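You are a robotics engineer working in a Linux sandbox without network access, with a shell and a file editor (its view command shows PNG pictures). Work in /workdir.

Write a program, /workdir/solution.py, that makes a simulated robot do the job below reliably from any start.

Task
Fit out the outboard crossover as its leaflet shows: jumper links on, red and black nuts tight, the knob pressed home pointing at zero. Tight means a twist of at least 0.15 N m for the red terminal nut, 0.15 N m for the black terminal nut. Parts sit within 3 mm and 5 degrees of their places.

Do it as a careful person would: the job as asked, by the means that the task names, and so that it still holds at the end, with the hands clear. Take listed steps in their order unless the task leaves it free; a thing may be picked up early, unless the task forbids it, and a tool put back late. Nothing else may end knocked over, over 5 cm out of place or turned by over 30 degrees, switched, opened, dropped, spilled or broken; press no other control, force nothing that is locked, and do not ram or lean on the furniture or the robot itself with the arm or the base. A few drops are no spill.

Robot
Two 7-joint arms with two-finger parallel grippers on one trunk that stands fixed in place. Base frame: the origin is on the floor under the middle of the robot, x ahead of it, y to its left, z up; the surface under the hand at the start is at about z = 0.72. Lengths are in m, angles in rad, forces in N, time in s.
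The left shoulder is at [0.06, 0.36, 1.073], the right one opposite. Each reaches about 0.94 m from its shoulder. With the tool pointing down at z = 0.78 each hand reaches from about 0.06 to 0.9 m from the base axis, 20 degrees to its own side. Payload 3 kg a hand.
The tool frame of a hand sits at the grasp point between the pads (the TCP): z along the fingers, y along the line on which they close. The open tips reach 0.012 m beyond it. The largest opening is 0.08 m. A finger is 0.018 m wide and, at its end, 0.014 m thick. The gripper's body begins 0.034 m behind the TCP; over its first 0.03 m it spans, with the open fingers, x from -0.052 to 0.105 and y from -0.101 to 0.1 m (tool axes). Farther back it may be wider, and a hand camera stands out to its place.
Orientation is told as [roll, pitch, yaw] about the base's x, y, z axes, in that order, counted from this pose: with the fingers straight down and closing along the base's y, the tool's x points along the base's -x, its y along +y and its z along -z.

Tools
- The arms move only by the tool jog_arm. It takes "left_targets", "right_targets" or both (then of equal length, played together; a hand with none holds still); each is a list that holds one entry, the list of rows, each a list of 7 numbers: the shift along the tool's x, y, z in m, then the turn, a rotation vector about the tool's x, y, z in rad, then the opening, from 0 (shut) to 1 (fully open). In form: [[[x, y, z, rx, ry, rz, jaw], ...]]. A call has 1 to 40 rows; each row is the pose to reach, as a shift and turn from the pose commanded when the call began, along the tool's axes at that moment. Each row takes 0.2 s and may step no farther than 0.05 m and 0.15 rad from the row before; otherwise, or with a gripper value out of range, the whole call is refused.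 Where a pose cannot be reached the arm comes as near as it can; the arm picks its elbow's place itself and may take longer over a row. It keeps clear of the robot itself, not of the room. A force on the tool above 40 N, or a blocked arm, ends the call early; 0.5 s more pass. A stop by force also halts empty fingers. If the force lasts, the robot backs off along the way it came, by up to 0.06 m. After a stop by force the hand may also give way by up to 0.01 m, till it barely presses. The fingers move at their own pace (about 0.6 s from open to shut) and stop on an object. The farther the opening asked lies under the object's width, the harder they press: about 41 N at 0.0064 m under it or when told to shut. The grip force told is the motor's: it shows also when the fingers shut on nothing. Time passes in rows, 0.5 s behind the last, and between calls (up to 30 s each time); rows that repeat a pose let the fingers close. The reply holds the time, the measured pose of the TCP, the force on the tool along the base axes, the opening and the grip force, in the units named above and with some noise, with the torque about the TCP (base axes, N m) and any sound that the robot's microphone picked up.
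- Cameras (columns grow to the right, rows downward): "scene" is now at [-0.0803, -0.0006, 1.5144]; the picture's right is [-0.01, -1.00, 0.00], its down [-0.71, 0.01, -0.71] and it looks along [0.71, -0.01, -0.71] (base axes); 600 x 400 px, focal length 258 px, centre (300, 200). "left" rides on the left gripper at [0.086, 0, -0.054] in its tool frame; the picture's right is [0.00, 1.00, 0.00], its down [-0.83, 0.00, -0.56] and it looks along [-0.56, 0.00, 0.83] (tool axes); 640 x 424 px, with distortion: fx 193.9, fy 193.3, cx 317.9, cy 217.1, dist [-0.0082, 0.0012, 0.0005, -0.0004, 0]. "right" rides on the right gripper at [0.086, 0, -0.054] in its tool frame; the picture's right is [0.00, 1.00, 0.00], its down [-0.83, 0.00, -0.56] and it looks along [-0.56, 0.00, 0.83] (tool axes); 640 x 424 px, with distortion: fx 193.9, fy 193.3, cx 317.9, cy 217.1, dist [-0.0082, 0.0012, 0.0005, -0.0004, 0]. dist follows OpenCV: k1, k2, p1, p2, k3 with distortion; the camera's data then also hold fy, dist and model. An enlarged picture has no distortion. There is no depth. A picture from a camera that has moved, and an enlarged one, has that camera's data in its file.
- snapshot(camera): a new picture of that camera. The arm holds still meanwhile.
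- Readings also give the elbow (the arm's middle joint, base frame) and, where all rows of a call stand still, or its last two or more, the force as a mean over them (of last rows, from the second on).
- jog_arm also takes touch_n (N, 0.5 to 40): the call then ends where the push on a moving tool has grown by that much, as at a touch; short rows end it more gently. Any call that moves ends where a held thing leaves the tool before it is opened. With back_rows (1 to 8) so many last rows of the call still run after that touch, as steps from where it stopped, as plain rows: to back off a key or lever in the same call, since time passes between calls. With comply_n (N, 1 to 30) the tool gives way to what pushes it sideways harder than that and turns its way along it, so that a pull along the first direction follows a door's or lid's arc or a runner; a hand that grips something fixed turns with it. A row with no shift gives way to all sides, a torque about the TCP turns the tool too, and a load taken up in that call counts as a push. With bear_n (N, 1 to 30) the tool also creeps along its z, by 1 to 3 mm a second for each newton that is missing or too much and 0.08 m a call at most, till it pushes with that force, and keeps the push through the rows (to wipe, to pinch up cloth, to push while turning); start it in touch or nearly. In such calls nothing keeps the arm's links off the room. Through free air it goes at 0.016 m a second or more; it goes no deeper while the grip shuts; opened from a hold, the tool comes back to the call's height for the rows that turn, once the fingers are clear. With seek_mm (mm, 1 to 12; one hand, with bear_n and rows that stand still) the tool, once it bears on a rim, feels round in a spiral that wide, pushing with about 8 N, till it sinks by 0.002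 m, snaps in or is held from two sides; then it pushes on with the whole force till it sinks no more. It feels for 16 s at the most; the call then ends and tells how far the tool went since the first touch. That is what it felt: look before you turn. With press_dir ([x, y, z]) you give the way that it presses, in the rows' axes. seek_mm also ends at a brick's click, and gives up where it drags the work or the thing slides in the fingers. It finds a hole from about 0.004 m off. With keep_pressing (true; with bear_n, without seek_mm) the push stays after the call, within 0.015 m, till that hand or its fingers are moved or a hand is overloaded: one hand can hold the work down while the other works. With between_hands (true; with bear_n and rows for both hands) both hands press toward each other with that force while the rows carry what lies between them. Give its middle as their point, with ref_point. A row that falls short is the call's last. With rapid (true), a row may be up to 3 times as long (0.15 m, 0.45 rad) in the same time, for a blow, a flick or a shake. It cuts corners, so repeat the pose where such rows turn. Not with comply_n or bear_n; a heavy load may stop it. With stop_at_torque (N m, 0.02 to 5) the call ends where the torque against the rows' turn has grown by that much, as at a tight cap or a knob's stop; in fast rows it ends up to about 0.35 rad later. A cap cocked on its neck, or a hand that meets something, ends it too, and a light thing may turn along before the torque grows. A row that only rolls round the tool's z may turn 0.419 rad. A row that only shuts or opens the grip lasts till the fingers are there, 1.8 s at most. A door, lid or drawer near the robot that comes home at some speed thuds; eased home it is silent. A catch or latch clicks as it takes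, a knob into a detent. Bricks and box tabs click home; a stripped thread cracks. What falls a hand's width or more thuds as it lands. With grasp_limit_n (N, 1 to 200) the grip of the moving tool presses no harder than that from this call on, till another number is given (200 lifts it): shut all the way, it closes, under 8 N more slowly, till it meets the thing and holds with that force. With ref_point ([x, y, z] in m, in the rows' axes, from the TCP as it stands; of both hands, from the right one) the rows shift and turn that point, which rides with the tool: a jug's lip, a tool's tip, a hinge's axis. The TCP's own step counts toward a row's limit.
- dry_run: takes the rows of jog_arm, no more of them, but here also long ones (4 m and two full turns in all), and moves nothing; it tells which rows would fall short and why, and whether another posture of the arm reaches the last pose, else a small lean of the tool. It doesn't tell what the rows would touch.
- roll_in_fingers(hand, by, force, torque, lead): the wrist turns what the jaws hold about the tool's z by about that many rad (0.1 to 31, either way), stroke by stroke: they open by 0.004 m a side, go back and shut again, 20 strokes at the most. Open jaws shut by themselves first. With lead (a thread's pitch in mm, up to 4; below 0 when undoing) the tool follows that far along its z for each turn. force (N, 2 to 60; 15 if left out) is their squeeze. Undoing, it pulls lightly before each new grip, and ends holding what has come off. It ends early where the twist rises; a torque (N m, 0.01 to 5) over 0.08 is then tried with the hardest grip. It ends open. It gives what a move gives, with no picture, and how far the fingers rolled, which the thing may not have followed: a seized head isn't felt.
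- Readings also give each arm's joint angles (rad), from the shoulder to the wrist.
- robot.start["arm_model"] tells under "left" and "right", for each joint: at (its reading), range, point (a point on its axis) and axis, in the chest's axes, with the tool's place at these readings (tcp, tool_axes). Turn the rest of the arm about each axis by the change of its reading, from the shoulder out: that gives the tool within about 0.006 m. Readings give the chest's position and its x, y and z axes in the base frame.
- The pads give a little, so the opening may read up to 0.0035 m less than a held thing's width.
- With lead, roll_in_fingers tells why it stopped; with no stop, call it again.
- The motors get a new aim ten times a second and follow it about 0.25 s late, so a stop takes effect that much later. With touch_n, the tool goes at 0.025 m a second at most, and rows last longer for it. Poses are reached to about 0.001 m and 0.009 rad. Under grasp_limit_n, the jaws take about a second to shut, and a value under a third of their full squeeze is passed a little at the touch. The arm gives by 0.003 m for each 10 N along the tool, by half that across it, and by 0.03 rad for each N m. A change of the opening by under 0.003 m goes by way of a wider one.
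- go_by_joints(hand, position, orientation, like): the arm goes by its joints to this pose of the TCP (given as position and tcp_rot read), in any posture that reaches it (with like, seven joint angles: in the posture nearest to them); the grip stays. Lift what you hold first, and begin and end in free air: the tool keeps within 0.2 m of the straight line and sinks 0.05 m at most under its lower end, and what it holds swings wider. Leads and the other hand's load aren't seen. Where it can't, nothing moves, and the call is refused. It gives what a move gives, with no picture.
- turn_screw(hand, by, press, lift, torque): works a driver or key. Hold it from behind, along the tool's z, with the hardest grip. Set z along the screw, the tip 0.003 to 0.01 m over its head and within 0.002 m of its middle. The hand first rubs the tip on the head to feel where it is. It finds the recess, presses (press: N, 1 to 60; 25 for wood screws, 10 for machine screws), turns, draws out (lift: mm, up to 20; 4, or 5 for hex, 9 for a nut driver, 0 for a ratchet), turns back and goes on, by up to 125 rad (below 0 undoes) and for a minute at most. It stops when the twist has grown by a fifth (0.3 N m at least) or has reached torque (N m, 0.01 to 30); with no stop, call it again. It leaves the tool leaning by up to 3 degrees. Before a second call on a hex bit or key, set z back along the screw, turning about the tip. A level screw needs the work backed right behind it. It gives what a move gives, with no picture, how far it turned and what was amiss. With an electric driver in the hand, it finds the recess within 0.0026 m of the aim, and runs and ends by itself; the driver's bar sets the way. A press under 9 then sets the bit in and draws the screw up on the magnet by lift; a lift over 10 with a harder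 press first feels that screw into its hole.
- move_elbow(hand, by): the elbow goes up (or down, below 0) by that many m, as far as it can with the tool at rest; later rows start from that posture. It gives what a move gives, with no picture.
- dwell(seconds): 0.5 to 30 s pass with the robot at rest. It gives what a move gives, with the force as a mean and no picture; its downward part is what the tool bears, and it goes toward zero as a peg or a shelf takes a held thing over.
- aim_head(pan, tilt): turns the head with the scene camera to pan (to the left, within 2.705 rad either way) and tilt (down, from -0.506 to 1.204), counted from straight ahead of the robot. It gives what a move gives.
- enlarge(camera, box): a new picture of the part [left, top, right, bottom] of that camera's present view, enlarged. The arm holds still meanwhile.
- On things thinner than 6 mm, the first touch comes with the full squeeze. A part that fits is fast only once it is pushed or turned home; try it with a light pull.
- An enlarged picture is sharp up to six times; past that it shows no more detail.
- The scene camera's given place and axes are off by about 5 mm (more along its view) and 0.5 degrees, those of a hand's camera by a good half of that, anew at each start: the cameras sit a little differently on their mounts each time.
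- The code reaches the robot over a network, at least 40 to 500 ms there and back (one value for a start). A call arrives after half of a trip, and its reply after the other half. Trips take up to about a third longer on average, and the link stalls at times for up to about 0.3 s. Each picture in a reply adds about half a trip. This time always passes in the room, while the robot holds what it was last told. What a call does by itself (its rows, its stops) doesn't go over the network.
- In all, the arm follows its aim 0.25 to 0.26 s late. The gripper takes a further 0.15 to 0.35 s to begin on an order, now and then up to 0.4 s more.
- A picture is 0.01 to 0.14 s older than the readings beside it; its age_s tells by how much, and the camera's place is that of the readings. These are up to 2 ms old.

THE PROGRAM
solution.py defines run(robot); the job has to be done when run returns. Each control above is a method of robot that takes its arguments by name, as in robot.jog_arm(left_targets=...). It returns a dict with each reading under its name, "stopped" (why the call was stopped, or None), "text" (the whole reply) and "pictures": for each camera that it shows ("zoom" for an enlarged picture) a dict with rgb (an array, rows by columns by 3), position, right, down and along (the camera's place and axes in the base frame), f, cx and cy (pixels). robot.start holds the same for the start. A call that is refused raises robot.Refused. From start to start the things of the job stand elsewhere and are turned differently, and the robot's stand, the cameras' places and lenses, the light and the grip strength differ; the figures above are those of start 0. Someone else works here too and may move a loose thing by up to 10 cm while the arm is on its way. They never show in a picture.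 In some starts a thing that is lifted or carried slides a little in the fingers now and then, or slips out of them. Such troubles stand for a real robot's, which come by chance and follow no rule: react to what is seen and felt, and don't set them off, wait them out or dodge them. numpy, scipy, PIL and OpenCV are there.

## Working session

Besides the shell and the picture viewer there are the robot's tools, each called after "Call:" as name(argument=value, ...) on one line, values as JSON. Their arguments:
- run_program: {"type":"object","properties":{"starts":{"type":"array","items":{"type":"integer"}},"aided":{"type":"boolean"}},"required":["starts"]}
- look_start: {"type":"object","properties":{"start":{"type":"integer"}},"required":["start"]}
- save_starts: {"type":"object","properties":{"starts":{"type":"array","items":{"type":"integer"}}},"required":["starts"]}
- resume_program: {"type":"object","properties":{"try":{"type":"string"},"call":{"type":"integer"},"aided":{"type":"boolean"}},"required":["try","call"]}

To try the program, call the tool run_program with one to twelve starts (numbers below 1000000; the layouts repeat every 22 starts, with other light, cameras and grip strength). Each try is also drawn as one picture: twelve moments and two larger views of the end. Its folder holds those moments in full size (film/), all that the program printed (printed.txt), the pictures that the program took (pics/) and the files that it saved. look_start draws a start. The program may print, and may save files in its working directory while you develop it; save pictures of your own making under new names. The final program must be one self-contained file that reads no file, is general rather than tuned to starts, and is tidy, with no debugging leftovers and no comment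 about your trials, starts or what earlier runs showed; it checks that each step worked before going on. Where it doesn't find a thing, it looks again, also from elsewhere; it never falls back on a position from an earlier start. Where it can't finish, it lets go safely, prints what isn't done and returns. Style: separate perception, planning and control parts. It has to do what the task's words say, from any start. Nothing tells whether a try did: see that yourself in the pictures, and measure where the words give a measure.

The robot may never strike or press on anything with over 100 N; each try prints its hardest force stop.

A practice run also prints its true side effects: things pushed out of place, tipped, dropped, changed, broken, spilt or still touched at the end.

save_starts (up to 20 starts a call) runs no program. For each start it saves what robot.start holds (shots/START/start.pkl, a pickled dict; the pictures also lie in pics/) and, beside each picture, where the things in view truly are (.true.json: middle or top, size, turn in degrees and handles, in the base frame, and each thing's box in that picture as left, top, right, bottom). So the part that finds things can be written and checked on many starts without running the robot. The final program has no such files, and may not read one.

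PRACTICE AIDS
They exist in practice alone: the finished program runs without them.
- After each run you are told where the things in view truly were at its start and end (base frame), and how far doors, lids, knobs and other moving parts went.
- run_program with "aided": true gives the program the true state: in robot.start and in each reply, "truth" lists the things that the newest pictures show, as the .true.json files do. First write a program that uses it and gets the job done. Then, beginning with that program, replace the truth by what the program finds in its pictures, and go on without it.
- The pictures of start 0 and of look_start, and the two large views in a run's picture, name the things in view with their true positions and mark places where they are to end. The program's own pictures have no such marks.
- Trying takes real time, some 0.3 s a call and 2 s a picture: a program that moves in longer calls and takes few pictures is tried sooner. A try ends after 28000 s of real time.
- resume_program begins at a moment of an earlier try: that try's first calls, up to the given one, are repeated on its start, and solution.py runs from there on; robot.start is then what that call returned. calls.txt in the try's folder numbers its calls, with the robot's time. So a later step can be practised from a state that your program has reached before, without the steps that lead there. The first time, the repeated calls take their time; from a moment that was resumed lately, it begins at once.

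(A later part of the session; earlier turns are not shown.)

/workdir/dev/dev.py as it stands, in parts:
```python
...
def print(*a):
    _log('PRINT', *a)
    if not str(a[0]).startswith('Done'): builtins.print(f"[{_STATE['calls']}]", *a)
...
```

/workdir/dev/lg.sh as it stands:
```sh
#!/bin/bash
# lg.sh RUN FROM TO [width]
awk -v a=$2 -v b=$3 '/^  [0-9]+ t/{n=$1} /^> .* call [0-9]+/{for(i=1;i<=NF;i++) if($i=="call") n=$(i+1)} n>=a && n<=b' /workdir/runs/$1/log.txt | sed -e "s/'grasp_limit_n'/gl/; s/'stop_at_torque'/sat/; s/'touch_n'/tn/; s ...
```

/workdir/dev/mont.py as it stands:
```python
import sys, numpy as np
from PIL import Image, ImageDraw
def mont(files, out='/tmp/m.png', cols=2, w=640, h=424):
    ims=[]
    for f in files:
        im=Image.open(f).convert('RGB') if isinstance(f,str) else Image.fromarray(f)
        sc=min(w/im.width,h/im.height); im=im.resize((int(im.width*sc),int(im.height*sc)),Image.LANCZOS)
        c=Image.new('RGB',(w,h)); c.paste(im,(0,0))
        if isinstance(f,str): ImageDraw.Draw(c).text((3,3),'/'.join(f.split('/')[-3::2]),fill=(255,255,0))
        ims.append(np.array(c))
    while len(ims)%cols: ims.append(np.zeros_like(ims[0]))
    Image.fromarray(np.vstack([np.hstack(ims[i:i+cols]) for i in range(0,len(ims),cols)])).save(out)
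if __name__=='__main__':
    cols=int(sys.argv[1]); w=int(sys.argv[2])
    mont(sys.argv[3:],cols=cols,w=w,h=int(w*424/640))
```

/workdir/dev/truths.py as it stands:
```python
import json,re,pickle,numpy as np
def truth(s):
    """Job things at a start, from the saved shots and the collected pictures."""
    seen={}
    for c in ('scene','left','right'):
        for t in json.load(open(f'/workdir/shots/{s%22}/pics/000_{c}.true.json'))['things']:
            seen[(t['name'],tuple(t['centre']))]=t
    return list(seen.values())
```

```bash
cd /workdir; for r in 013_start10 013_start14 014_start{0,1,2,3,4,5,6,7,8,9,11,12}; do echo -n "$r: "; grep -E "measure_held|slipped" runs/$r/log.txt | python3 -c "
import sys,re
import numpy as np
for l in sys.stdin:
    if 'slipped' in l: print('SLIP',end=' | '); continue
    m=re.findall(r'\[([^\]]*)\] yaw (\S+) tilt (\S+)',l)
    if len(m)<2: print('None',end=' | '); continue
    a,b=[np.array(x[0].split(),float) for x in m]; d=a-b
    print('%.1f,%.1f,t%s'%(d[0],d[2],m[0][2]),end=' | ')
print()"; done; echo; dev/lg.sh 014_start0 474 494 | grep -v "fit box"; dev/lg.sh 014_start6 555 567 | grep -v "fit box"
```

```text
013_start10: -1.3,-0.1,t0.2 | -0.3,0.6,t0.0 | 0.9,0.1,t0.2 | -0.4,0.1,t0.3 | -0.1,0.0,t0.2 | 0.5,0.5,t0.3 | -0.8,0.6,t0.2 | 0.0,0.0,t0.2 | 
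013_start14: -0.9,0.9,t0.3 | -0.6,0.4,t0.1 | SLIP | -0.2,0.9,t0.3 | -0.7,0.2,t0.1 | 0.2,0.3,t0.2 | 0.6,0.4,t0.3 | -0.1,0.7,t0.2 | 
014_start0: -0.9,0.5,t0.3 | SLIP | -0.6,0.5,t0.1 | -0.5,0.2,t0.1 | 0.1,-0.7,t0.5 | -1.3,0.6,t0.2 | 0.5,0.6,t0.0 | SLIP | 
014_start1: SLIP | -0.6,2.2,t0.5 | SLIP | SLIP | 
014_start2: 0.3,0.1,t0.1 | -0.3,0.4,t0.3 | 0.0,0.1,t0.4 | 0.2,-0.3,t0.1 | -0.5,0.2,t0.2 | -0.1,3.5,t0.6 | -0.3,0.3,t0.1 | -0.5,-0.2,t0.8 | 
014_start3: -0.4,2.2,t0.3 | -1.3,0.8,t0.0 | 0.4,-0.1,t0.0 | -0.1,2.3,t0.9 | -0.1,-0.1,t0.2 | -0.1,0.3,t0.3 | 0.1,0.0,t0.4 | -0.0,2.0,t0.4 | -0.6,-0.2,t0.1 | 
014_start4: -1.1,1.7,t0.5 | 0.1,0.9,t0.1 | 0.3,0.1,t0.4 | -0.3,0.4,t0.3 | -0.4,0.5,t0.2 | -0.9,-0.1,t0.3 | -1.1,0.4,t0.4 | 
014_start5: -1.5,0.5,t0.0 | 0.6,0.0,t0.3 | 0.5,-0.4,t0.1 | 0.0,0.0,t0.1 | 0.5,-0.3,t0.3 | 0.1,-0.3,t0.0 | 0.5,-0.4,t0.1 | 0.1,0.0,t0.1 | -0.4,-0.4,t0.3 | 
014_start6: -0.1,-0.2,t0.2 | -0.6,0.2,t0.1 | 0.3,0.4,t0.1 | -0.2,0.1,t0.3 | 1.7,-0.1,t0.3 | -1.1,0.7,t0.2 | 1.0,0.7,t0.4 | -0.6,0.4,t0.2 | -0.2,0.2,t0.2 | 1.6,-0.5,t0.5 | None | -0.7,0.8,t0.1 | 0.0,0.0,t0.1 | 
014_start7: SLIP | -1.0,0.8,t0.2 | -2.1,1.9,t0.8 | -0.4,0.5,t1.1 | -0.5,1.0,t0.4 | 1.0,0.1,t0.2 | 0.0,0.0,t0.2 | 0.2,-0.1,t0.1 | 0.2,0.1,t0.0 | -1.0,1.4,t0.6 | 
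014_start8: -0.6,-0.1,t0.3 | -0.8,-0.7,t0.7 | 0.4,0.2,t0.1 | -0.2,0.0,t0.7 | -0.4,0.0,t0.2 | 0.6,0.0,t0.1 | -0.8,0.2,t0.4 | 
014_start9: -0.3,1.6,t0.2 | 0.0,0.5,t0.2 | -0.0,0.3,t0.2 | -0.6,0.6,t0.2 | -0.4,0.1,t0.4 | -0.6,0.3,t0.0 | -0.3,0.1,t0.1 | 0.0,-0.1,t0.5 | 
014_start11: 0.0,0.2,t0.2 | -0.2,1.2,t0.0 | 0.2,-0.1,t0.1 | 0.4,3.5,t0.1 | -0.0,0.2,t0.1 | -0.1,0.8,t0.2 | -0.3,0.2,t0.1 | 
014_start12: -0.7,0.4,t0.0 | 0.4,0.5,t0.1 | -0.0,-0.2,t0.2 | 0.3,-0.4,t0.0 | -0.4,0.6,t0.2 | 0.4,0.0,t0.1 | 0.1,0.4,t0.3 | 

 474 t946 l n2 p[599.5 250.2 837.5] y-0.72 l0.000 gap25.3 g0 F[0.0, -0.4, -0.7] T0.0 
 fit nut pic476 s0.37 n45 [590.2 252.3 720. ] yaw 69.9 tilt 0.0
 fit knob pic476 s0.94 n118 [592.2 248.4 720. ] yaw 69.9 tilt 0.0
 = plan_action left knob shift None at [0.5922 0.2484 0.741 ] y-0.73 l0 w0.0272
> pick_up ['left', 'knob'] call 476 real 642
 477 t950 l n4 p[594.1 248. 772.4] y-0.73 l0.002 gap43.5 g0 F[-0.6, 0.3, 0.1] T-0.02 
 478 t951 l n2 p[593.1 249.1 770.4] y-0.73 l0.000 gap43.5 g0 F[-0.3, 0.9, -0.2] T-0.05 
 479 t953 l n2 p[592.3 249.1 770.8] y-0.73 l0.000 gap43.5 g0 F[-1.1, -0.2, -0.4] T0.01 
 480 t955 l n9 {tn: 5.0} p[592.8 248.1 741.2] y-0.73 l0.000 gap43.5 g0 F[-0.1, -1.1, -0.2] T-0.01 
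 481 t957 l n2 p[592.8 248. 741.3] y-0.72 l0.000 gap43.5 g0 F[-0.7, 0.2, -0.6] T-0.01 
 482 t958 l n2 p[591.3 248.3 740.2] y-0.73 l0.000 gap43.5 g0 F[0.1, 0.2, 0.9] T-0.01 
 483 t959 l n2 p[592.2 248.3 741.3] y-0.73 l0.002 gap43.5 g0 F[0.0, 0.0, 0.2] T-0.03 
 484 t961 l n1 {gl: 200} p[592.2 248.4 741.1] y-0.73 l0.002 gap26.3 g41 F[0.8, -0.7, -0.4] T-0.02 
> put_on ['left', 'the knob'] call 484 real 646
> aim ['left', 'the knob'] call 484 real 646
 485 t965 l n17 p[666.3 135.5 838.1] y-1.56 l-0.000 gap0.0 g32 F[-0.7, -0.4, -0.2] T-0.02 STOP 12 the held thing left the tool 
PRINT Trying again: the knob slipped out of the fingers.
> recover [] call 485 real 647
> survey [] call 485 real 647
 486 t968 l n14 p[ 380. 328.6 1130. ] y-0.00 l-0.002 gap0.0 g32 F[-0.1, -0.4, 0.4] T0.0 
> read_scene [] call 491 real 651
 = read_scene box [662. 79.3 778. ] yaw -13.6 tilt 0.0 leaflet [976.9 31.9 720. ] yaw -14.0 tilt 0.0 grey[0.726 0.231]
 = plan_action left knob shift None at [0.7263 0.2315 0.741 ] y-1.24 l0 w0.0272
> examine ['left', 'knob'] call 491 real 652
 492 t976 l n14 p[726. 233.4 835. ] y-1.24 l0.000 gap0.0 g32 F[0.3, -0.3, -0.4] T0.0 
 fit nut pic494 s0.23 n28 [711.2 225.2 720. ] yaw 24.7 tilt 0.0
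 fit knob pic494 s0.18 n23 [708.5 225.7 720. ] yaw 24.7 tilt 0.0
 fit nut pic494 s0.12 n15 [733.3 233.7 720. ] yaw 23.6 tilt 0.0
 fit knob pic494 s0.11 n14 [730.2 229.4 720. ] yaw 23.6 tilt 0.0
PRINT Trying again: the knob is not where it was seen.
> recover [] call 494 real 655
> survey [] call 494 real 655
 555 t944 r n18 p[662.1 143.2 839. ] y1.22 l0.000 gap41.8 g0 F[-0.7, -0.2, 0.2] T-0.04 
 fit nut pic557 s0.34 n41 [663.2 140.4 720. ] yaw 104.3 tilt 0.0
 fit knob pic557 s0.82 n103 [666.2 143. 720. ] yaw 104.3 tilt 0.0
 = plan_action right knob shift None at [0.6662 0.143 0.741 ] y2.79 l0 w0.0272
> pick_up ['right', 'knob'] call 557 real 661
 558 t949 r n16 p[665.7 146. 770.5] y2.78 l0.000 gap42.9 g0 F[0.6, 0.9, -0.8] T-0.02 
 559 t950 r n2 p[666.2 143.4 771.4] y2.79 l0.000 gap42.9 g0 F[-0.2, 1.1, 0.2] T0.02 
 560 t953 r n9 {tn: 5.0} p[666.8 143.2 740.7] y2.78 l-0.002 gap42.9 g0 F[0.5, -0.2, -0.1] T0.03 
 561 t954 r n1 {gl: 200} p[666.8 143.2 740.4] y2.78 l-0.002 gap26.6 g44 F[-0.2, 0.9, 1.2] T0.06 
> put_on ['right', 'the knob'] call 561 real 664
> aim ['right', 'the knob'] call 561 real 664
 562 t958 r n16 p[767.8 -83.8 826.5] y1.51 l0.004 gap26.6 g44 F[-0.4, 0.5, -0.6] T-0.01 
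 fit knob pic566 s0.31 n28 [768.1 -84. 805.9] yaw -57.4 tilt 0.9
 = measure_held None from [ 0. -0. 21.] yaw -35.8 tilt 0.0
PRINT Trying again: the knob has turned in the fingers.
> recover [] call 566 real 668
 567 t965 r n16 p[668.2 143.9 757.4] y2.78 l-0.001 gap26.6 g44 F[0.3, -0.5, -0.7] T-0.01 
> set_down ['right', ''] call 567 real 670
```

```bash
cd /workdir; dev/lg.sh 014_start7 17 56 | grep -v "fit box"; echo ...;  dev/lg.sh 014_start7 108 116 | grep -v "fit box"; echo ...; dev/lg.sh 014_start7 396 412
```

```text
 17 t30 r n7 p[367.7 -49.5 833.6] y1.73 l0.003 gap80.1 g0 F[0.7, 0.2, 0.3] T0.0 
 18 t31 r n2 p[369.3 -47. 838.2] y1.73 l-0.007 gap80.1 g0 F[0.0, 0.4, -0.1] T0.02 
 fit link pic20 s0.98 n255 [370.6 -49.7 720. ] yaw -171.7 tilt 0.0
 = plan_action right jumper link shift None at [ 0.3706 -0.0497 0.7365] y1.71 l0 w0.016
> pick_up ['right', 'jumper link'] call 20 real 30
 21 t35 r n4 p[371.8 -49.3 771.1] y1.72 l0.004 gap32.4 g0 F[-0.3, 0.6, -0.2] T0.01 
 22 t36 r n2 p[370.8 -49.3 766.1] y1.72 l0.004 gap32.4 g0 F[0.6, 0.5, -0.3] T-0.02 
 23 t38 r n9 {tn: 5.0} p[370. -50.5 735.7] y1.71 l-0.003 gap32.4 g0 F[0.1, -0.3, -0.5] T0.02 
 24 t40 r n2 p[370. -50.1 735.8] y1.72 l-0.002 gap32.4 g0 F[-0.6, -0.1, 0.7] T0.04 
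 25 t41 r n2 p[370.9 -48.9 736.9] y1.72 l-0.002 gap32.4 g0 F[0.1, -0.6, 0.0] T0.03 
 26 t42 r n2 p[370.9 -48.9 736.8] y1.72 l-0.002 gap32.4 g0 F[-0.8, 0.4, 0.9] T0.05 
 27 t43 r n2 p[369.9 -50.9 736.2] y1.72 l0.003 gap32.4 g0 F[0.1, 0.2, -0.5] T0.02 
 28 t45 r n1 {gl: 200} p[369.9 -50.8 736.3] y1.72 l0.003 gap15.1 g39 F[0.9, 0.1, 0.2] T0.02 
> put_on ['right', 'the link on the red posts'] call 28 real 38
> aim ['right', 'the link on the red posts'] call 28 real 38
 29 t49 r n16 p[513.8 18.1 838.2] y2.65 l0.000 gap0.1 g27 F[0.6, -0.6, 0.4] T-0.03 STOP 15 the held thing left the tool thud
PRINT Trying again: the jumper link slipped out of the fingers.
> recover [] call 29 real 41
> survey [] call 29 real 41
 30 t53 r n20 p[ 385.1 -312.5 1117.2] y0.12 l-0.003 gap0.1 g27 F[0.1, -0.2, -0.6] T-0.01 
 31 t55 r n3 p[ 379.9 -330.6 1129.7] y0.00 l0.000 gap0.1 g27 F[0.4, 0.2, 0.4] T0.02 
> read_scene [] call 36 real 49
 = read_scene box [556.9 94. 778. ] yaw 70.0 tilt 0.0 leaflet [594.9 284.1 720. ] yaw 94.0 tilt 0.0 brass[0.399 0.217] brass[ 0.436 -0.007] red[0.878 0.183] red[ 0.691 -0
 = plan_action left jumper link shift [-0.015 -0.045 0. ] at [0.3991 0.2146 0.7382] y-1.39 l0.45 w0.02
> calibrate ['left'] call 36 real 51
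 37 t63 l n18 p[505.6 121.2 917.4] y-1.99 l0.003 gap80.1 g0 F[0.2, 0.4, 0.1] T-0.01 
 40 t68 l n14 p[580.6 80.6 898.8] y-0.49 l-0.001 gap80.1 g0 F[0.5, -1.0, -0.1] T0.04 
 43 t74 l n14 p[505. 123.2 887.9] y1.01 l0.005 gap80.1 g0 F[-0.2, -1.1, 0.0] T0.02 
 = calibrate [-0.9 -1.1 -2.9] yaw -0.0 tilt 0.3
 = plan_action left jumper link shift [-0.015 -0.045 0. ] at [0.3991 0.2146 0.7382] y-1.39 l0.45 w0.02
> examine ['left', 'jumper link'] call 45 real 65
 46 t79 l n13 p[397.1 216.3 838.3] y-0.40 l-0.004 gap80.1 g0 F[-0.2, -1.0, 0.1] T-0.02 
 fit link pic48 s0.76 n227 [401.6 214.6 720. ] yaw -79.6 tilt 0.0
 = plan_action right jumper link shift [-0.06 -0.045 0. ] at [ 0.4357 -0.0074 0.7367] y0.65 l-0.15 w0.02
 49 t83 l n10 p[389.3 269.2 969.6] y-0.22 l-0.003 gap80.1 g0 F[0.2, 0.0, -0.4] T-0.01 STOP 6 the arm was blocked (forearm on something outside) 
PRINT Trying again: the left hand did not arrive: STOP 6 the arm was blocked (forearm on something outside)
> recover [] call 49 real 69
> survey [] call 49 real 69
 50 t85 l n7 p[388.2 273.3 974.9] y-0.22 l0.007 gap80.1 g0 F[0.6, 0.2, 0.7] T-0.02 STOP 2 the arm was blocked (forearm on something outside) 
PRINT Trying again: the left hand did not arrive: STOP 2 the arm was blocked (forearm on something outside)
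> recover [] call 50 real 70
> survey [] call 50 real 70
 51 t87 l n7 p[388. 281.1 996.1] y-0.18 l0.002 gap80.1 g0 F[-0.4, -0.3, 0.5] T0.0 STOP 3 the arm was blocked 
PRINT Trying again: the left hand did not arrive: STOP 3 the arm was blocked
> recover [] call 51 real 72
> survey [] call 51 real 72
 52 t90 l n6 p[ 383.3 309.9 1077.4] y-0.07 l-0.006 gap80.1 g0 F[0.2, 0.4, -0.8] T-0.02 STOP 4 the arm was blocked 
PRINT Trying again: the left hand did not arrive: STOP 4 the arm was blocked
> recover [] call 52 real 72
> survey [] call 52 real 72
 53 t91 l n4 p[ 378.4 328.5 1128.6] y-0.00 l0.004 gap80.1 g0 F[-0.8, 0.0, -0.3] T0.0 
...
 110 t182 l n13 p[ 428.2 239.7 1045.6] y-0.11 l-0.005 gap25.7 g0 F[-0.2, -0.9, 0.2] T0.0 STOP 10 the arm was blocked (forearm on something outside) 
PRINT Trying again: the left hand did not arrive: STOP 10 the arm was blocked (forearm on something outside)
> recover [] call 110 real 129
> survey [] call 110 real 129
 111 t184 l n6 p[ 421.8 252.3 1056.9] y-0.09 l-0.007 gap25.7 g0 F[0.0, 0.0, -0.1] T0.01 STOP 2 the arm was blocked 
PRINT Trying again: the left hand did not arrive: STOP 2 the arm was blocked
> recover [] call 111 real 130
> survey [] call 111 real 130
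 112 t186 l n5 p[ 411. 269.8 1071.9] y-0.07 l-0.007 gap25.7 g0 F[0.7, 0.6, -0.2] T0.04 STOP 3 the arm was blocked 
PRINT Trying again: the left hand did not arrive: STOP 3 the arm was blocked
> recover [] call 112 real 130
> survey [] call 112 real 130
 113 t187 l n5 p[ 400.6 291.4 1091.7] y-0.05 l-0.012 gap25.7 g0 F[-0.4, -0.3, 0.4] T-0.03 STOP 3 the arm was blocked 
PRINT Trying again: the left hand did not arrive: STOP 3 the arm was blocked
> recover [] call 113 real 131
> survey [] call 113 real 131
 114 t189 l n4 p[ 398.1 295.2 1092.3] y-0.05 l-0.009 gap25.7 g0 F[0.5, -0.1, 0.0] T0.0 STOP 2 the arm was blocked 
PRINT Trying again: the left hand did not arrive: STOP 2 the arm was blocked
> recover [] call 114 real 131
> survey [] call 114 real 131
 115 t191 l n4 p[ 380.4 329.6 1128.7] y-0.00 l-0.002 gap25.7 g0 F[-0.5, -0.5, -0.4] T0.01 
...
 396 t676 l n1 p[526.2 137.4 815.5] y-3.83 l0.002 gap32.2 g0 F[-0.6, 0.1, 0.2] T0.0 
 397 t680 l n13 p[527.1 136.5 813.7] y1.38 l0.003 gap32.2 g0 F[0.0, 1.2, -1.1] T-0.02 
 398 t681 l n2 p[525.8 136.8 814.7] y1.36 l-0.004 gap32.2 g0 F[0.3, 0.3, 0.1] T0.02 
 399 t683 l n1 {gl: 14} p[526.6 136.6 814.9] y1.36 l-0.004 gap23.7 g12 F[2.9, 0.0, -0.5] T-0.02 
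 400 t686 l n13 {sat: 0.1} p[526.5 136.8 814. ] y-3.84 l0.004 gap23.7 g11 F[2.6, -1.6, 3.9] T-0.01 
 401 t688 l n1 p[526.5 136.8 814. ] y-3.84 l0.004 gap32.4 g0 F[1.0, -0.6, 0.1] T0.01 
 402 t691 l n14 p[528.1 134.4 816.5] y-0.93 l-0.005 gap32.4 g0 F[1.0, 1.1, -0.7] T-0.22 STOP 10 the force on the tool passed its limit at 40 N (the readings are from afte
 403 t692 l n19 p[529.2 133.9 818.3] y-0.84 l-0.007 gap32.4 g0 F[0.6, -1.3, 0.7] T-0.03 STOP 3 the force on the tool passed its limit at 40 N (the readings are from after
PRINT Trying again: the left hand did not arrive: STOP 3 the force on the tool passed its limit at 40 N (the readings are from after the stop)
> recover [] call 403 real 493
 404 t693 l n1 p[529.1 134.2 818.1] y-0.83 l-0.007 gap42.5 g0 F[0.1, -0.7, -0.1] T-0.02 
 405 t694 l n2 p[528.9 133.9 835.8] y-0.83 l-0.003 gap42.5 g0 F[-0.1, -0.4, -0.4] T-0.04 
> survey [] call 405 real 494
 406 t698 l n13 p[ 380. 335.5 1133.1] y0.00 l0.003 gap42.5 g0 F[0.5, -0.2, 0.1] T0.01 
 407 t699 l n2 p[ 380.1 329.7 1128.7] y0.00 l-0.004 gap42.5 g0 F[0.1, -0.6, 0.1] T0.0 
> read_scene [] call 412 real 498
 fit box picS s0.64 n245 [555.9 158.6 778. ] yaw 78.2 tilt 0.0
 fit box picS s0.44 n175 [554.7 157.6 778. ] yaw -101.9 tilt 0.0
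 = read_scene box [555.9 158.6 778. ] yaw 78.2 tilt 0.0 leaflet [594.9 284.1 720. ] yaw 94.0 tilt 0.0 black[ 0.778 -0.05 ] grey[ 0.451 -0.122]
> resume ['the black HIGH nut'] call 412 real 499
> inspect ['left', 'the black HIGH nut'] call 412 real 499
```

View /workdir/runs/014_start7/film.png

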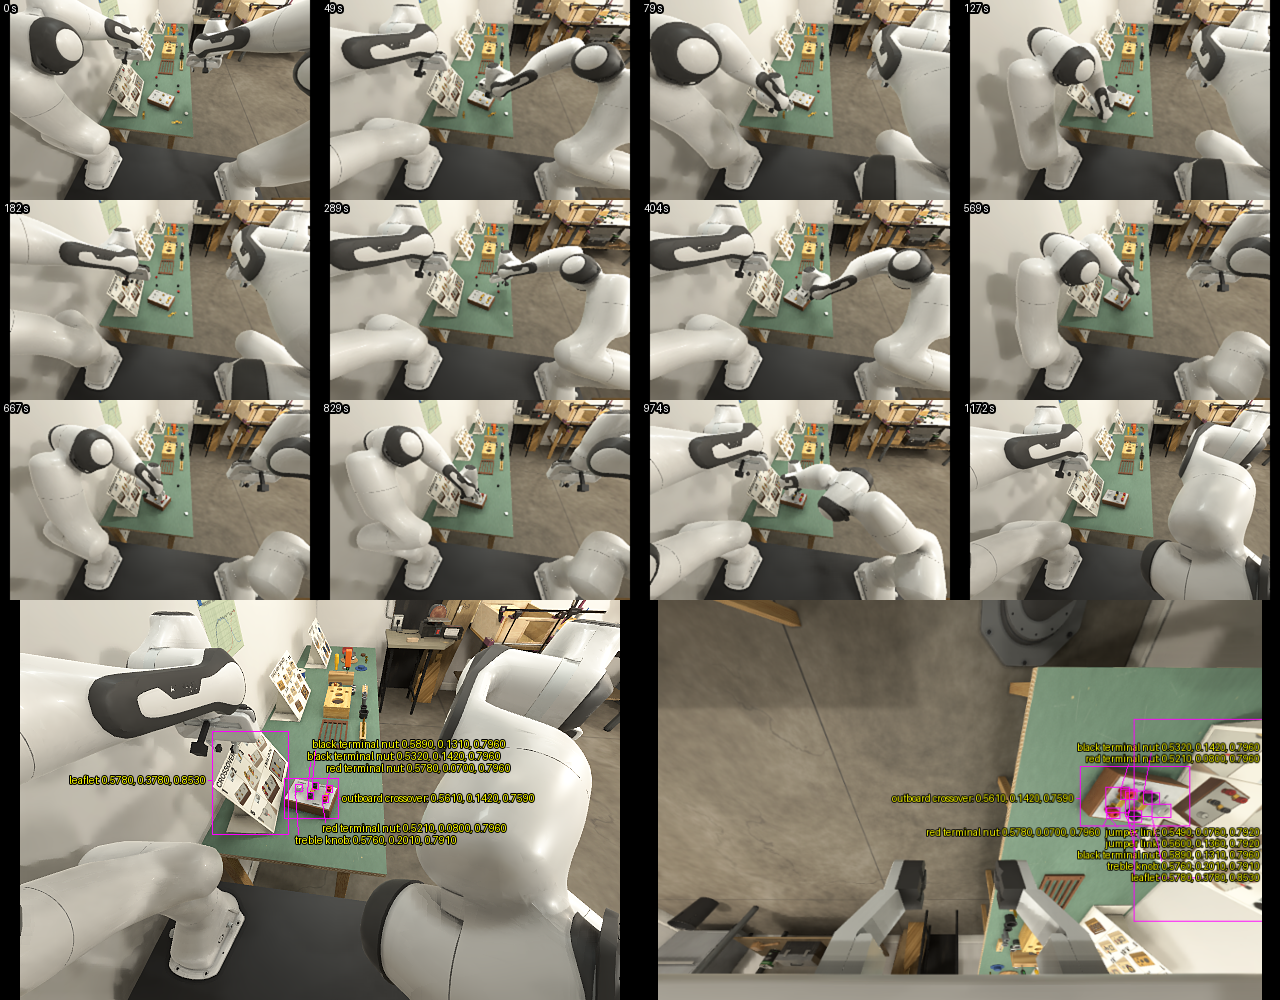

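```bash
cd /workdir; grep -n "fit box" runs/014_start7/log.txt | awk '{print $4,$5,$7,$8,$9,$10,$11,$12}' | tr '\n' ';' | cut -c1-2500; cat > solution.py <<'E'
import numpy as np
def run(robot):
    r=robot.start
    for s in ('left','right'): print(s, r[s+'_position'], r[s+'_joint angles'] if s+'_joint angles' in r else [k for k in r], r[s+'_elbow'])
    r=robot.snapshot(camera='scene')
    for k in range(9):
        r=robot.jog_arm(left_targets=[[[0,0,0,0,0,-0.4,0.4]]*2], touch_n=10)
        print(k, r['left_position'], r['left_tcp_rot'], r['left_joint angles'], r['left_elbow'], r['stopped'])
        if r['stopped']: break
    robot.snapshot(camera='scene'); robot.snapshot(camera='left')
    r=robot.move_elbow(hand='left', by=0.3); print(r['text'])
    print([ (j['at'], j['range']) for j in robot.start.get('arm_model',{}).get('left',{}).get('joints',[])])
E
```

```text
picS s0.68 [561.8 79.9 778. ] yaw 70.0;picS s0.33 [560.9 78.9 778. ] yaw -110.4;pic13 s0.44 [553.5 94.2 778. ] yaw 71.3;pic13 s0.14 [555. 96.3 778. ] yaw -108.1;pic10 s0.93 [556.9 94.1 778. ] yaw 70.4;picS s0.67 [556.9 94.1 778. ] yaw 70.0;picS s0.31 [556.1 93.1 778. ] yaw -110.4;picS s0.68 [556.9 94. 778. ] yaw 70.0;picS s0.31 [555.9 93.1 778. ] yaw -110.4;pic42 s0.52 [559.4 95.1 778. ] yaw 70.7;pic42 s0.44 [559.2 94. 778. ] yaw -109.3;pic39 s0.92 [556.7 94.2 778. ] yaw 70.5;picS s0.67 [556.9 94. 778. ] yaw 70.0;picS s0.31 [556. 93.1 778. ] yaw -110.4;pic94 s0.97 [556.5 94.1 778. ] yaw 70.5;pic107 s0.95 [556.7 94.1 778. ] yaw 70.5;picS s0.67 [556.8 94. 778. ] yaw 69.9;picS s0.34 [556.6 92.8 778. ] yaw -110.1;pic148 s0.85 [556.4 94.3 778. ] yaw 70.5;pic160 s0.90 [556.5 94.1 778. ] yaw 70.5;pic172 s0.91 [556.4 94.2 778. ] yaw 70.5;pic189 s0.86 [556.9 93.9 778. ] yaw 70.4;picS s0.69 [556.1 129.6 778. ] yaw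 63.5;picS s0.39 [555.4 128.5 778. ] yaw -116.8;pic246 s0.77 [555.2 129. 778. ] yaw 64.1;pic266 s0.87 [555.2 129.4 778. ] yaw 64.1;pic302 s0.70 [555.3 129.4 778. ] yaw 64.2;pic314 s0.74 [555.4 129.4 778. ] yaw 64.2;pic371 s0.80 [555. 128.9 778. ] yaw 63.9;pic386 s0.87 [555. 129.6 778. ] yaw 64.0;picS s0.64 [555.9 158.6 778. ] yaw 78.2;picS s0.44 [554.7 157.6 778. ] yaw -101.9;pic416 s0.88 [555.1 157.9 778. ] yaw 78.8;pic489 s0.91 [554.4 157.4 778. ] yaw 79.0;pic507 s0.91 [555. 157.4 778. ] yaw 78.8;pic563 s0.88 [554.9 157.5 778. ] yaw 78.8;pic570 s0.93 [554.5 157.3 778. ] yaw 78.9;pic585 s0.90 [559.3 152.4 778. ] yaw 79.6;pic588 s0.91 [559.5 152.6 778. ] yaw 79.6;pic602 s0.91 [559.6 147.7 778. ] yaw 79.7;pic605 s0.93 [559.7 147.6 778. ] yaw 79.8;pic617 s0.93 [560.4 145.2 778. ] yaw 80.0;pic620 s0.94 [560.8 145. 778. ] yaw 80.0;pic631 s0.93 [560.9 142.2 778. ] yaw 80.0;pic649 s0.83 [561.4 141.9 778. ] yaw 79.9;pic663 s0.98 [561.3 142. 778. ] yaw 79.9;
```

Call:
resume_program(try="014_start7", call=401)

```text
start 7: the program ran to its end; ended at 696 s after 8 calls; force stops 0; side effects: tp link1 is still touched; picture: runs/015_start7/film.png
truly, at the start (base frame, m): outboard crossover middle [0.557, 0.094, 0.759], turned 70.0 degrees; jumper link middle [0.402, 0.215, 0.728], turned -79.0 degrees; jumper link middle [0.371, -0.05, 0.728], turned 8.0 degrees; red terminal nut middle [0.689, -0.05, 0.73], turned 162.0 degrees; red terminal nut middle [0.872, 0.187, 0.73], turned -82.0 degrees; black terminal nut middle [0.748, 0.163, 0.73], turned -110.0 degrees; black terminal nut middle [0.77, -0.045, 0.73], turned -160.0 degrees; treble knob middle [0.452, -0.12, 0.729], turned 22.0 degrees; leaflet middle [0.578, 0.378, 0.853], turned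 5.0 degrees
truly, at the end (base frame, m): outboard crossover middle [0.555, 0.129, 0.759], turned 64.0 degrees; jumper link middle [0.525, 0.069, 0.792], turned -117.0 degrees; jumper link middle [0.554, 0.125, 0.793], turned 64.0 degrees; red terminal nut middle [0.499, 0.081, 0.796], turned -135.0 degrees; red terminal nut middle [0.551, 0.055, 0.796], turned -107.0 degrees; black terminal nut middle [0.527, 0.137, 0.802], turned 139.0 degrees; black terminal nut middle [0.77, -0.045, 0.73], turned -160.0 degrees; treble knob middle [0.452, -0.12, 0.729], turned 22.0 degrees; leaflet middle [0.578, 0.378, 0.853], turned 5.0 degrees
left [0.5265, 0.1367, 0.814] [-0.379, 0.546, 0.761, 2.286, -0.742, 0.562, -2.876] [0.2779, 0.384, 1.3125]
right [0.3804, -0.3298, 1.1289] [-2.278, 0.942, 2.559, 2.576, -0.469, 1.431, 0.555] [-0.0446, -0.5537, 1.3138]
0 [0.5258, 0.1362, 0.812] [-0.002, 0.0, 2.855] [-0.305, 0.517, 0.691, 2.292, -0.668, 0.536, -2.515] [0.2773, 0.3795, 1.316] None
1 [0.5259, 0.1366, 0.8116] [0.0, -0.002, -3.026] [-0.236, 0.489, 0.623, 2.299, -0.595, 0.513, -2.162] [0.2716, 0.361, 1.3186] None
2 [0.5241, 0.1369, 0.8124] [0.001, -0.002, -2.625] [-0.162, 0.459, 0.555, 2.313, -0.52, 0.487, -1.812] [0.2664, 0.3476, 1.3261] None
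3 [0.5215, 0.1324, 0.8132] [-0.002, -0.004, -2.345] [-0.103, 0.443, 0.51, 2.316, -0.466, 0.48, -1.559] [0.2652, 0.3406, 1.3263] stopped in row 2 (left hand): the force on the tool changed by as much as was asked; the commanded pose now lies on the row's line, as far along as the tool got
time: 695.8
left_position: [0.5216, 0.1324, 0.8131]
left_tcp_rot: [-0.002, -0.004, -2.345]
left_contact_force: [-2.4, -1.5, 1.8]
left_ft_torque: [-0.07, -0.03, -0.07]
left_finger_gap: 0.0323
left_grasp_force: 0.1
left_joint angles: [0.096, 0.405, 0.33, 2.328, -0.29, 0.449, -1.682]
left_elbow: [0.2516, 0.3137, 1.3321]
left hand out of reach, approached as far as the arm can: row 1
right_position: [0.3803, -0.3299, 1.129]
right_tcp_rot: [0.0, -0.005, 0.007]
right_contact_force: [0.2, -0.4, 0.3]
right_ft_torque: [0.0, -0.03, -0.01]
right_finger_gap: 0.0104
right_grasp_force: 0.1
right_joint angles: [-2.278, 0.942, 2.559, 2.576, -0.469, 1.431, 0.555]
right_elbow: [-0.0446, -0.5537, 1.3138]
chest position: [-0.0001, -0.0002, 1.073]
chest axes: [[1.0, 0.0, 0.0001], [0.0, 1.0, 0.0001], [-0.0001, -0.0001, 1.0]]
head pan, tilt: [0.124, 0.866]
hardest press of base, trunk or arm so far: 58 N
stops so far: 9
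[]
```

```bash
cd /workdir; dev/lg.sh 014_start7 222 234 150; echo; dev/lg.sh 014_start3 228 237 150; echo;  dev/lg.sh 014_start0 366 375 150; echo; dev/lg.sh 014_start2 111 120 150; grep -h "measure_on_site" runs/01[34]_start*/log.txt | grep -E "\[ *-?(68|6)\.?[0-9]* +-?0\.[0-9]* " | awk '{printf "%s/%s ", $(NF-4), $NF}' | tr -d ']'
```

```text
 222 t379 r n1 p[505.7 38.9 813.3] y-1.09 l-0.006 gap31.8 g0 F[-0.2, 0.1, -0.8] T-0.03 
 223 t383 r n14 p[506.8 40.7 814.4] y4.12 l-0.003 gap31.8 g0 F[0.4, 0.3, 0.1] T-0.03 
 224 t384 r n2 p[506.8 39.4 814.1] y4.11 l-0.002 gap31.8 g0 F[0.0, -0.4, 0.5] T0.02 
 225 t386 r n1 {gl: 14} p[507.1 39.9 814.3] y4.11 l0.005 gap22.9 g11 F[0.2, 2.6, -0.4] T0.01 
 226 t389 r n13 {sat: 0.1} p[506.1 39.7 812.8] y-1.10 l-0.000 gap22.9 g12 F[-1.1, 2.8, 0.5] T0.03 
 227 t391 r n1 p[506.2 39.6 812.7] y-1.10 l0.002 gap32.8 g0 F[0.6, 0.6, -0.2] T0.03 
 228 t395 r n14 p[507.4 39.3 813.6] y4.13 l0.000 gap32.8 g0 F[-0.1, 0.4, 0.3] T0.02 
 229 t396 r n2 p[506.4 38.2 813.6] y4.11 l0.000 gap32.8 g0 F[0.2, -0.3, 0.1] T0.03 
 230 t397 r n2 p[507.2 40.1 814.7] y4.11 l0.000 gap32.8 g0 F[-0.9, -0.2, 0.4] T-0.01 
 231 t398 r n2 p[506.5 39.7 814.1] y4.11 l0.000 gap32.8 g0 F[0.3, -0.1, 0.3] T-0.02 
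 232 t401 r n1 {gl: 14} p[506.4 39.7 814. ] y4.11 l0.000 gap0.5 g0 F[0.3, 0.4, -0.7] T0.03 
 233 t403 r n3 p[506.5 39.6 814. ] y4.11 l0.000 gap0.5 g0 F[-0.5, 0.0, 0.3] T0.02 
PRINT Trying again: the fingers stopped at 0 mm instead of 23 mm.
> recover [] call 233 real 275
 234 t404 r n1 p[506.4 39.7 814. ] y4.11 l0.000 gap10.2 g0 F[0.7, -0.3, 0.3] T0.01 

 228 t334 l n4 p[693. -97. 771.5] y-0.63 l-0.005 gap39.0 g0 F[0.1, 0.0, 0.4] T-0.03 
 229 t335 l n2 p[693.4 -98.2 773.1] y-0.62 l0.005 gap39.0 g0 F[0.2, 0.6, 0.2] T-0.02 
 230 t338 l n9 {tn: 5.0} p[695.8 -98.8 743.2] y-0.62 l0.005 gap39.0 g0 F[0.2, -0.7, -0.9] T0.0 
 231 t339 l n2 p[693.8 -99. 743.4] y-0.62 l-0.002 gap39.0 g0 F[-0.5, 0.0, -0.6] T0.02 
 232 t340 l n2 p[693.3 -98.5 742.9] y-0.63 l-0.007 gap39.0 g0 F[0.3, 0.8, 0.0] T0.0 
 233 t340 l n2 p[693. -97.6 743.9] y-0.63 l-0.002 gap39.0 g0 F[-0.7, 0.6, 0.9] T-0.03 
 234 t341 l n2 p[694.6 -97.8 742.1] y-0.62 l0.005 gap39.0 g0 F[0.5, -0.2, -0.2] T-0.01 
 235 t343 l n1 {gl: 200} p[694.6 -97.8 742.2] y-0.62 l0.005 gap0.0 g24 F[-0.5, -0.1, 0.0] T0.0 
 236 t344 l n3 p[694.6 -97.7 742.2] y-0.62 l0.005 gap0.0 g24 F[0.1, 1.3, -0.2] T0.01 
PRINT Trying again: the fingers stopped at 0 mm instead of 23 mm.
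> recover [] call 236 real 250
 237 t345 l n1 p[694.6 -97.7 742.2] y-0.62 l0.005 gap10.2 g0 F[-0.2, -0.7, 0.3] T-0.05 

> move_part ['right', ''] call 367 real 509
> pick_up ['right', 'black nut'] call 367 real 509
 368 t724 r n12 p[802.6 -56.4 773.6] y-0.13 l-0.155 gap39.0 g0 F[0.1, -0.5, -0.5] T0.02 
 369 t725 r n2 p[803.4 -55.3 773.2] y-0.14 l-0.146 gap39.0 g0 F[-0.3, 0.5, -0.9] T-0.02 
 370 t728 r n9 {tn: 5.0} p[808.3 -56.2 741.8] y-0.14 l-0.154 gap39.0 g0 F[0.3, 0.4, 0.4] T0.01 
 371 t729 r n2 p[807.2 -56.3 742.8] y-0.13 l-0.154 gap39.0 g0 F[-0.5, 0.0, 0.3] T-0.02 
 372 t730 r n2 p[808.4 -56.3 742.9] y-0.14 l-0.143 gap39.0 g0 F[-0.2, 0.5, -0.4] T-0.02 
 373 t732 r n1 {gl: 200} p[808.5 -55.3 743.1] y-0.14 l-0.143 gap0.0 g32 F[0.4, 0.4, -0.8] T-0.01 
 374 t734 r n3 p[808.5 -55.3 743.1] y-0.14 l-0.143 gap0.0 g32 F[-0.7, -0.1, 0.0] T-0.03 
PRINT Trying again: the fingers stopped at 0 mm instead of 23 mm.
> recover [] call 374 real 514
 375 t735 r n1 p[808.5 -55.3 743.1] y-0.14 l-0.143 gap10.1 g0 F[-0.4, -0.6, 0.2] T0.02 

> examine ['left', 'jumper link'] call 111 real 120
 112 t155 l n14 p[617.5 193.7 838.6] y-2.06 l0.002 gap80.1 g0 F[0.1, -0.3, -0.8] T0.02 
 fit link pic114 s0.94 n279 [622.7 189.4 720. ] yaw -119.7 tilt 0.0
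 = plan_action left jumper link shift [0. 0.03 0. ] at [0.6227 0.1894 0.7365] y-2.09 l0 w0.02
> move_part ['left', ''] call 114 real 123
> pick_up ['left', 'jumper link'] call 114 real 123
 115 t158 l n4 p[623.2 189.5 766.6] y-2.09 l-0.004 gap35.6 g0 F[1.0, 0.6, -0.1] T-0.04 
 116 t160 l n9 {tn: 5.0} p[622.2 188.3 736.3] y-2.09 l0.002 gap35.6 g0 F[0.1, 0.2, 0.0] T-0.03 
 117 t161 l n2 p[623. 190. 736.3] y-2.09 l0.002 gap35.6 g0 F[-0.4, 0.1, -0.9] T0.03 
 118 t162 l n1 {gl: 200} p[622.7 190.3 736.4] y-2.09 l-0.003 gap0.1 g23 F[0.1, 0.1, 0.0] T0.01 
 119 t163 l n3 p[622.7 190.3 736.4] y-2.09 l-0.003 gap0.1 g23 F[0.2, 0.1, 0.9] T-0.02 
PRINT Trying again: the fingers stopped at 0 mm instead of 20 mm.
> recover [] call 119 real 126
 120 t165 l n1 p[622.7 190.3 736.4] y-2.09 l-0.003 gap10.0 g0 F[0.6, -0.3, -0.5] T0.04 
5.5/0.8 4.9/0.5 5.4/0.4 5.4/0.3 6.4/0.9 6.8/1.2 5.1/0.3 5.7/0.4 5.4/0.3 5.6/0.4 5.8/0.5 5.9/0.2 5.1/0.4 6.6/0.9 6.4/0.7 /0.6 /0.8 5.1/0.2 5.4/0.7 5.4/0.5 
```

```bash
cd /workdir; grep -h "= calibrate" runs/01[34]_start*/log.txt | tr -s ' ' | tr '\n' ';'; echo; grep -n -B14 "= calibrate" runs/014_start6/log.txt | cut -c1-140 | tail -32; grep "fit box" runs/014_start6/log.txt | awk '{print $3,$4,$5,$6,$7,$8,$9,$10,$11}' | sed -n '14,60p' | tr '\n' ';'; cat dev/t_survey.py | head -60
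```

```text
 = calibrate [ 0.6 3. -6.2] yaw -0.2 tilt 0.2; = calibrate [-3. -0.2 -0.2] yaw -0.1 tilt 0.1; = calibrate [-3.1 0.7 -8.2] yaw -0.1 tilt 0.1; = calibrate [ 3.5 -2.1 -0.1] yaw -0.0 tilt 0.3; = calibrate [-1.8 -2.3 0.1] yaw 0.1 tilt 0.2; = calibrate [ 1.8 -1.2 0.7] yaw -0.1 tilt 0.4; = calibrate [2.4 0.9 2.6] yaw -0.0 tilt 0.1; = calibrate [-1.4 -1.5 -4.2] yaw 0.0 tilt 0.0; = calibrate [ 1.6 -2.1 1.8] yaw -0.3 tilt 0.4; = calibrate [-2.6 -0.1 0.6] yaw -0.3 tilt 0.2; = calibrate [-3.3 0.3 1.3] yaw -0.3 tilt 0.2; = calibrate [-1.1 1.5 -0.8] yaw 0.0 tilt 0.2; = calibrate [-4. -3.4 2.3] yaw 0.4 tilt 0.2; = calibrate [ 4.3 -0.9 5. ] yaw -0.2 tilt 0.3; = calibrate [-0.8 0.3 -4.5] yaw -0.1 tilt 0.2; = calibrate [-0.4 1.1 2.1] yaw -0.1 tilt 0.3; = calibrate [-0.8 -0.9 -2.8] yaw -0.1 tilt 0.2; = calibrate [-2. -0.2 2. ] yaw -0.1 tilt 0.6; = calibrate [-3.7 -0.8 1.1] yaw 0.2 tilt 0.1; = calibrate [ 0.6 -1.5 4.2] yaw 0.5 tilt 0.4; = calibrate [8. 0.2 8.1] yaw 3.5 tilt 2.6; = calibrate [-1.3 0.6 5.8] yaw 0.1 tilt 0.1; = calibrate [-0.9 -1.1 -2.9] yaw -0.0 tilt 0.3; = calibrate [-2.2 0.6 -0.7] yaw -0.4 tilt 0.3; = calibrate [-0.7 -1.4 -5. ] yaw 0.3 tilt 0.3; = calibrate [ 0.2 0.9 -0.8] yaw 0.1 tilt 0.3; = calibrate [ 0.4 -0.5 -0.2] yaw -0.1 tilt 0.2;
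6-    fit box picS s0.69 n421 [796.5  25.8 778. ] yaw -92.1 tilt 0.0
7-    = read_scene box [796.5  25.8 778. ] yaw -92.1 tilt 0.0 leaflet [966.5  75.8 720. ] yaw -4.0 tilt 0.0 brass[0.818 0.191] brass[0.805 0
8-    = plan_action left jumper link shift None at [0.8054 0.2899 0.7365] y-0.11 l0 w0.016
9-> calibrate ['left'] call 7 real 12
10-  8 t11 l n17  p[742.   49.2 916.1] y-1.92 l0.004 gap79.9 g0 F[0.0, -0.5, -0.5] T0.0  
11-  11 t16 l n14  p[778.6  33.6 900.2] y-0.42 l-0.000 gap79.9 g0 F[-0.3, 0.3, 0.3] T0.01  
12-  14 t21 l n14  p[741.4  50.7 888.7] y1.07 l-0.004 gap79.9 g0 F[-0.8, -0.1, -0.3] T-0.02  
13-    fit box pic13 s0.21 n129 [788.1  26.1 778. ] yaw 88.0 tilt 0.0
14-    fit box pic13 s0.41 n247 [788.4  29.  778. ] yaw -92.3 tilt 0.0
15-    fit box pic10 s0.87 n1544 [789.   28.1 778. ] yaw -92.7 tilt 0.0
16-> read_scene [] call 16 real 24
17-    fit box picS s0.40 n242 [789.2  28.4 778. ] yaw 87.8 tilt 0.0
18-    fit box picS s0.70 n427 [789.1  28.1 778. ] yaw -92.1 tilt 0.0
19-    = read_scene box [789.1  28.1 778. ] yaw -92.1 tilt 0.0 leaflet [959.1  78.1 720. ] yaw -4.0 tilt 0.0 brass[0.81  0.194] brass[0.798 
20:    = calibrate [ 0.6 -1.5  4.2] yaw 0.5 tilt 0.4
--
50-    fit box pic41 s0.93 n396 [788.6  28.5 778. ] yaw -92.7 tilt 0.0
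51-    fit link pic43 s0.85 n159 [792.   96.5 784.4] yaw -93.4 tilt 0.7
52-    = measure_on_site [-68.1   0.2   6.4] yaw -0.7 tilt 0.7
53-PRINT Done: the link on the red posts.
54-    = plan_action right black nut shift [ 0.015 -0.06   0.   ] at [ 0.7306 -0.1327  0.743 ] y0.85 l0 w0.0233
55-  44 t65 l n16  p[ 379.3  330.9 1125.4] y0.00 l-0.003 gap25.3 g0 F[-0.3, -0.1, 0.6] T-0.01  
56-  45 t66 l n2  p[ 379.8  330.5 1132.1] y0.00 l0.000 gap25.3 g0 F[0.5, 0.0, 0.2] T0.02  
57-> calibrate ['right'] call 45 real 62
58-  46 t70 r n16  p[736.7  -0.6 918.7] y-1.01 l-0.001 gap80.2 g0 F[0.0, 0.8, 0.7] T0.01  
59-  49 t75 r n14  p[752.7   9.3 897. ] y0.49 l0.002 gap80.2 g0 F[0.4, -0.1, -0.3] T0.02  
60-  52 t79 r n14  p[736.    1.  888.2] y1.99 l0.003 gap80.2 g0 F[0.0, -0.4, 0.0] T-0.02  
61-    fit box pic51 s0.28 n146 [785.9  22.2 778. ] yaw 87.8 tilt 0.0
62-    fit box pic51 s0.35 n183 [787.3  24.9 778. ] yaw -93.2 tilt 0.0
63-    fit box pic48 s0.62 n938 [789.7  24.6 778. ] yaw -96.6 tilt 0.0
64:    = calibrate [8.  0.2 8.1] yaw 3.5 tilt 2.6
pic77 s0.49 n261 [788.7 28.3 778. ] yaw 87.2;pic77 s0.83 n446 [788.8 28.2 778. ] yaw -92.8;picS s0.43 n236 [789.1 28.2 778. ] yaw 87.8;picS s0.71 n381 [789.1 28. 778. ] yaw -92.2;pic101 s0.90 n464 [788.9 28.2 778. ] yaw -92.7;pic113 s0.17 n87 [695.7 -38.2 778. ] yaw -93.7;pic116 s0.50 n263 [736.7 -26.7 778. ] yaw 127.2;pic116 s0.87 n468 [736.8 -26.8 778. ] yaw -52.8;pic130 s0.92 n316 [736.6 -26.6 778. ] yaw -52.7;pic141 s0.92 n347 [736.6 -26.8 778. ] yaw -52.7;pic154 s0.54 n176 [733.6 -28. 778. ] yaw -56.1;pic157 s0.66 n291 [737.3 -26.2 778. ] yaw 123.4;pic157 s0.87 n385 [737.3 -26.1 778. ] yaw -56.6;pic160 s0.63 n194 [732.3 -28.4 778. ] yaw -56.9;pic165 s0.62 n184 [732.4 -29. 778. ] yaw -56.9;pic224 s0.59 n149 [731.3 -29.5 778. ] yaw -56.9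;pic251 s0.72 n204 [735.5 -32.4 778. ] yaw -56.9;pic263 s0.75 n205 [735.8 -32.1 778. ] yaw -56.9;pic329 s0.83 n199 [734.4 -32.9 778. ] yaw -57.1;pic343 s0.62 n159 [737.8 -25.7 778. ] yaw -57.3;pic348 s0.66 n150 [737.3 -25.7 778. ] yaw -57.4;pic360 s0.74 n180 [737.6 -25.5 778. ] yaw -57.3;pic449 s0.71 n147 [736.3 -26.9 778. ] yaw -57.8;pic466 s0.56 n128 [739.7 -30.2 778. ] yaw -57.8;pic534 s0.77 n164 [738.6 -30.8 778. ] yaw -57.8;pic564 s0.83 n128 [743.2 -26.6 778. ] yaw -57.8;picS s0.49 n165 [736.9 -27.4 778. ] yaw 126.7;picS s0.74 n257 [737.8 -27.9 778. ] yaw -53.3;pic582 s0.50 n101 [737.7 -29. 778. ] yaw -56.7;pic585 s0.86 n230 [738.8 -26.4 778. ] yaw 122.1;pic585 s0.86 n263 [738.8 -26.4 778. ] yaw -57.9;picS s0.47 n159 [737. -27.4 778. ] yaw 126.8;picS s0.71 n248 [737.8 -27.9 778. ] yaw -53.3;pic595 s0.49 n94 [737.7 -29.4 778. ] yaw -57.1;pic598 s0.86 n233 [738.3 -26. 778. ] yaw 122.2;pic598 s0.85 n246 [738.3 -26.1 778. ] yaw -57.9;picS s0.49 n164 [737. -27.4 778. ] yaw 126.8;picS s0.76 n263 [737.9 -28. 778. ] yaw -53.2;pic607 s0.56 n114 [737.4 -29. 778. ] yaw -57.1;pic619 s0.61 n130 [673. -32. 778.] yaw -59.8 tilt;pic633 s0.36 n67 [677.2 -28. 778. ] yaw -59.8;pic636 s0.88 n227 [673.4 -30.3 778. ] yaw 123.9;pic636 s0.94 n238 [673.4 -30.3 778. ] yaw -56.1;pic639 s0.91 n146 [673.6 -29.9 778. ] yaw -56.0;pic651 s0.94 n148 [673.7 -29.8 778. ] yaw -56.1;pic665 s0.87 n138 [673.8 -30. 778. ] yaw -56.0;import pickle,time,sys
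from sol import *
from truths import truth
from mont import mont
np.set_printoptions(precision=3,suppress=True,linewidth=160)
MOUNT=make_pose((0.086,0,-0.054)); MOUNT[:3,:3]=np.array([[0,1,0],[-.827,0,-.5622],[-.5622,0,.827]]).T
def scene(L):
    t=[p for p in L if p['tag']=='tile']; p=t[0]
    im=np.vstack([np.hstack([t[0]['rgb'],t[2]['rgb']]),np.hstack([t[1]['rgb'],t[3]['rgb']])])
    T=make_pose(p['position']); T[:3,:3]=np.c_[p['right'],p['down'],p['along']]
    return Picture(im,T,p['f'],(p['cx'],p['cy']))
def handpic(p,mount=MOUNT):
    T=make_pose(p['tp']); T[:3,:3]=p['tR']
    return Picture(p['rgb'],T@mount,p['f'],(p['cx'],p['cy']),(hand_shape(p.get('gap',0.08)),T))
def draw(pic,bodies,others=(),im=None):
    im=pic.rgb.copy() if im is None else im
    for sh,T in bodies:
        for a in visible_edges(pic,sh,T,others)[2]: cv2.circle(im,(int(a[0]*16),int(a[1]*16)),12,(0,255,255),-1,cv2.LINE_AA,4)
    return im
if __name__=='__main__':
  ims=[]
  for s in (0,3,5,7,10,11,13,14,17,18):
    L=pickle.load(open(f'../runs/012_start{s}/log.pkl','rb')); tr=truth(s)
    tb=[t for t in tr if 'cross' in t['name']][0]
    for k,pic in enumerate([scene(L)]+[handpic(p) for p in L if p['tag']=='wide']):
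        t0=time.time(); box=find_box(pic,(0.65,0) if k==0 else tb['centre'][:2],0.4 if k==0 else 0.15); t1=time.time()
        if box is None: print(s,k,'NO BOX'); continue
        off=box[:2,3]-tb['centre'][:2]
        o=f"{s} {k} box {off*1000} {np.degrees(wrap(yaw_of(box)-np.radians(tb['yaw']))):.1f} s{fit_box([pic],box,()).support:.2f} "
        if k==0:
            lf=find_leaflet(pic,box); o+='leaf '+('None' if lf is None else f"{lf[:2,3]+0.0965*lf[:2,0]-off} {np.degrees(yaw_of(lf))-90:.0f} ")
        t2=time.time(); parts=find_parts(pic,box)
        for p in parts:
            c=[(length(p.xy-off-t['centre'][:2]),t) for t in tr if p.kind.name.split()[0] in t['name']]; d,t=min(c,key=lambda a:a[0])
            o+=f"| {p.kind.colour[:3]} "+(f"{d*1000:.0f}" if d<0.02 else f"FALSE{p.xy}")+(f" {np.degrees(wrap(2*(yaw_of(p.pose)-np.radians(t['yaw'])))/2):.0f}d" if p.kind is LINK else '')
        print(o,f"n={len(parts)} t {t1-t0:.1f} {t2-t1:.1f} {time.time()-t2:.1f}")
        ims.append(draw(pic,[(BOX,box)]+[(p.kind.shape,p.pose) for p in parts]))
  pickle.dump(ims,open('/tmp/ims.pkl','wb'))
```

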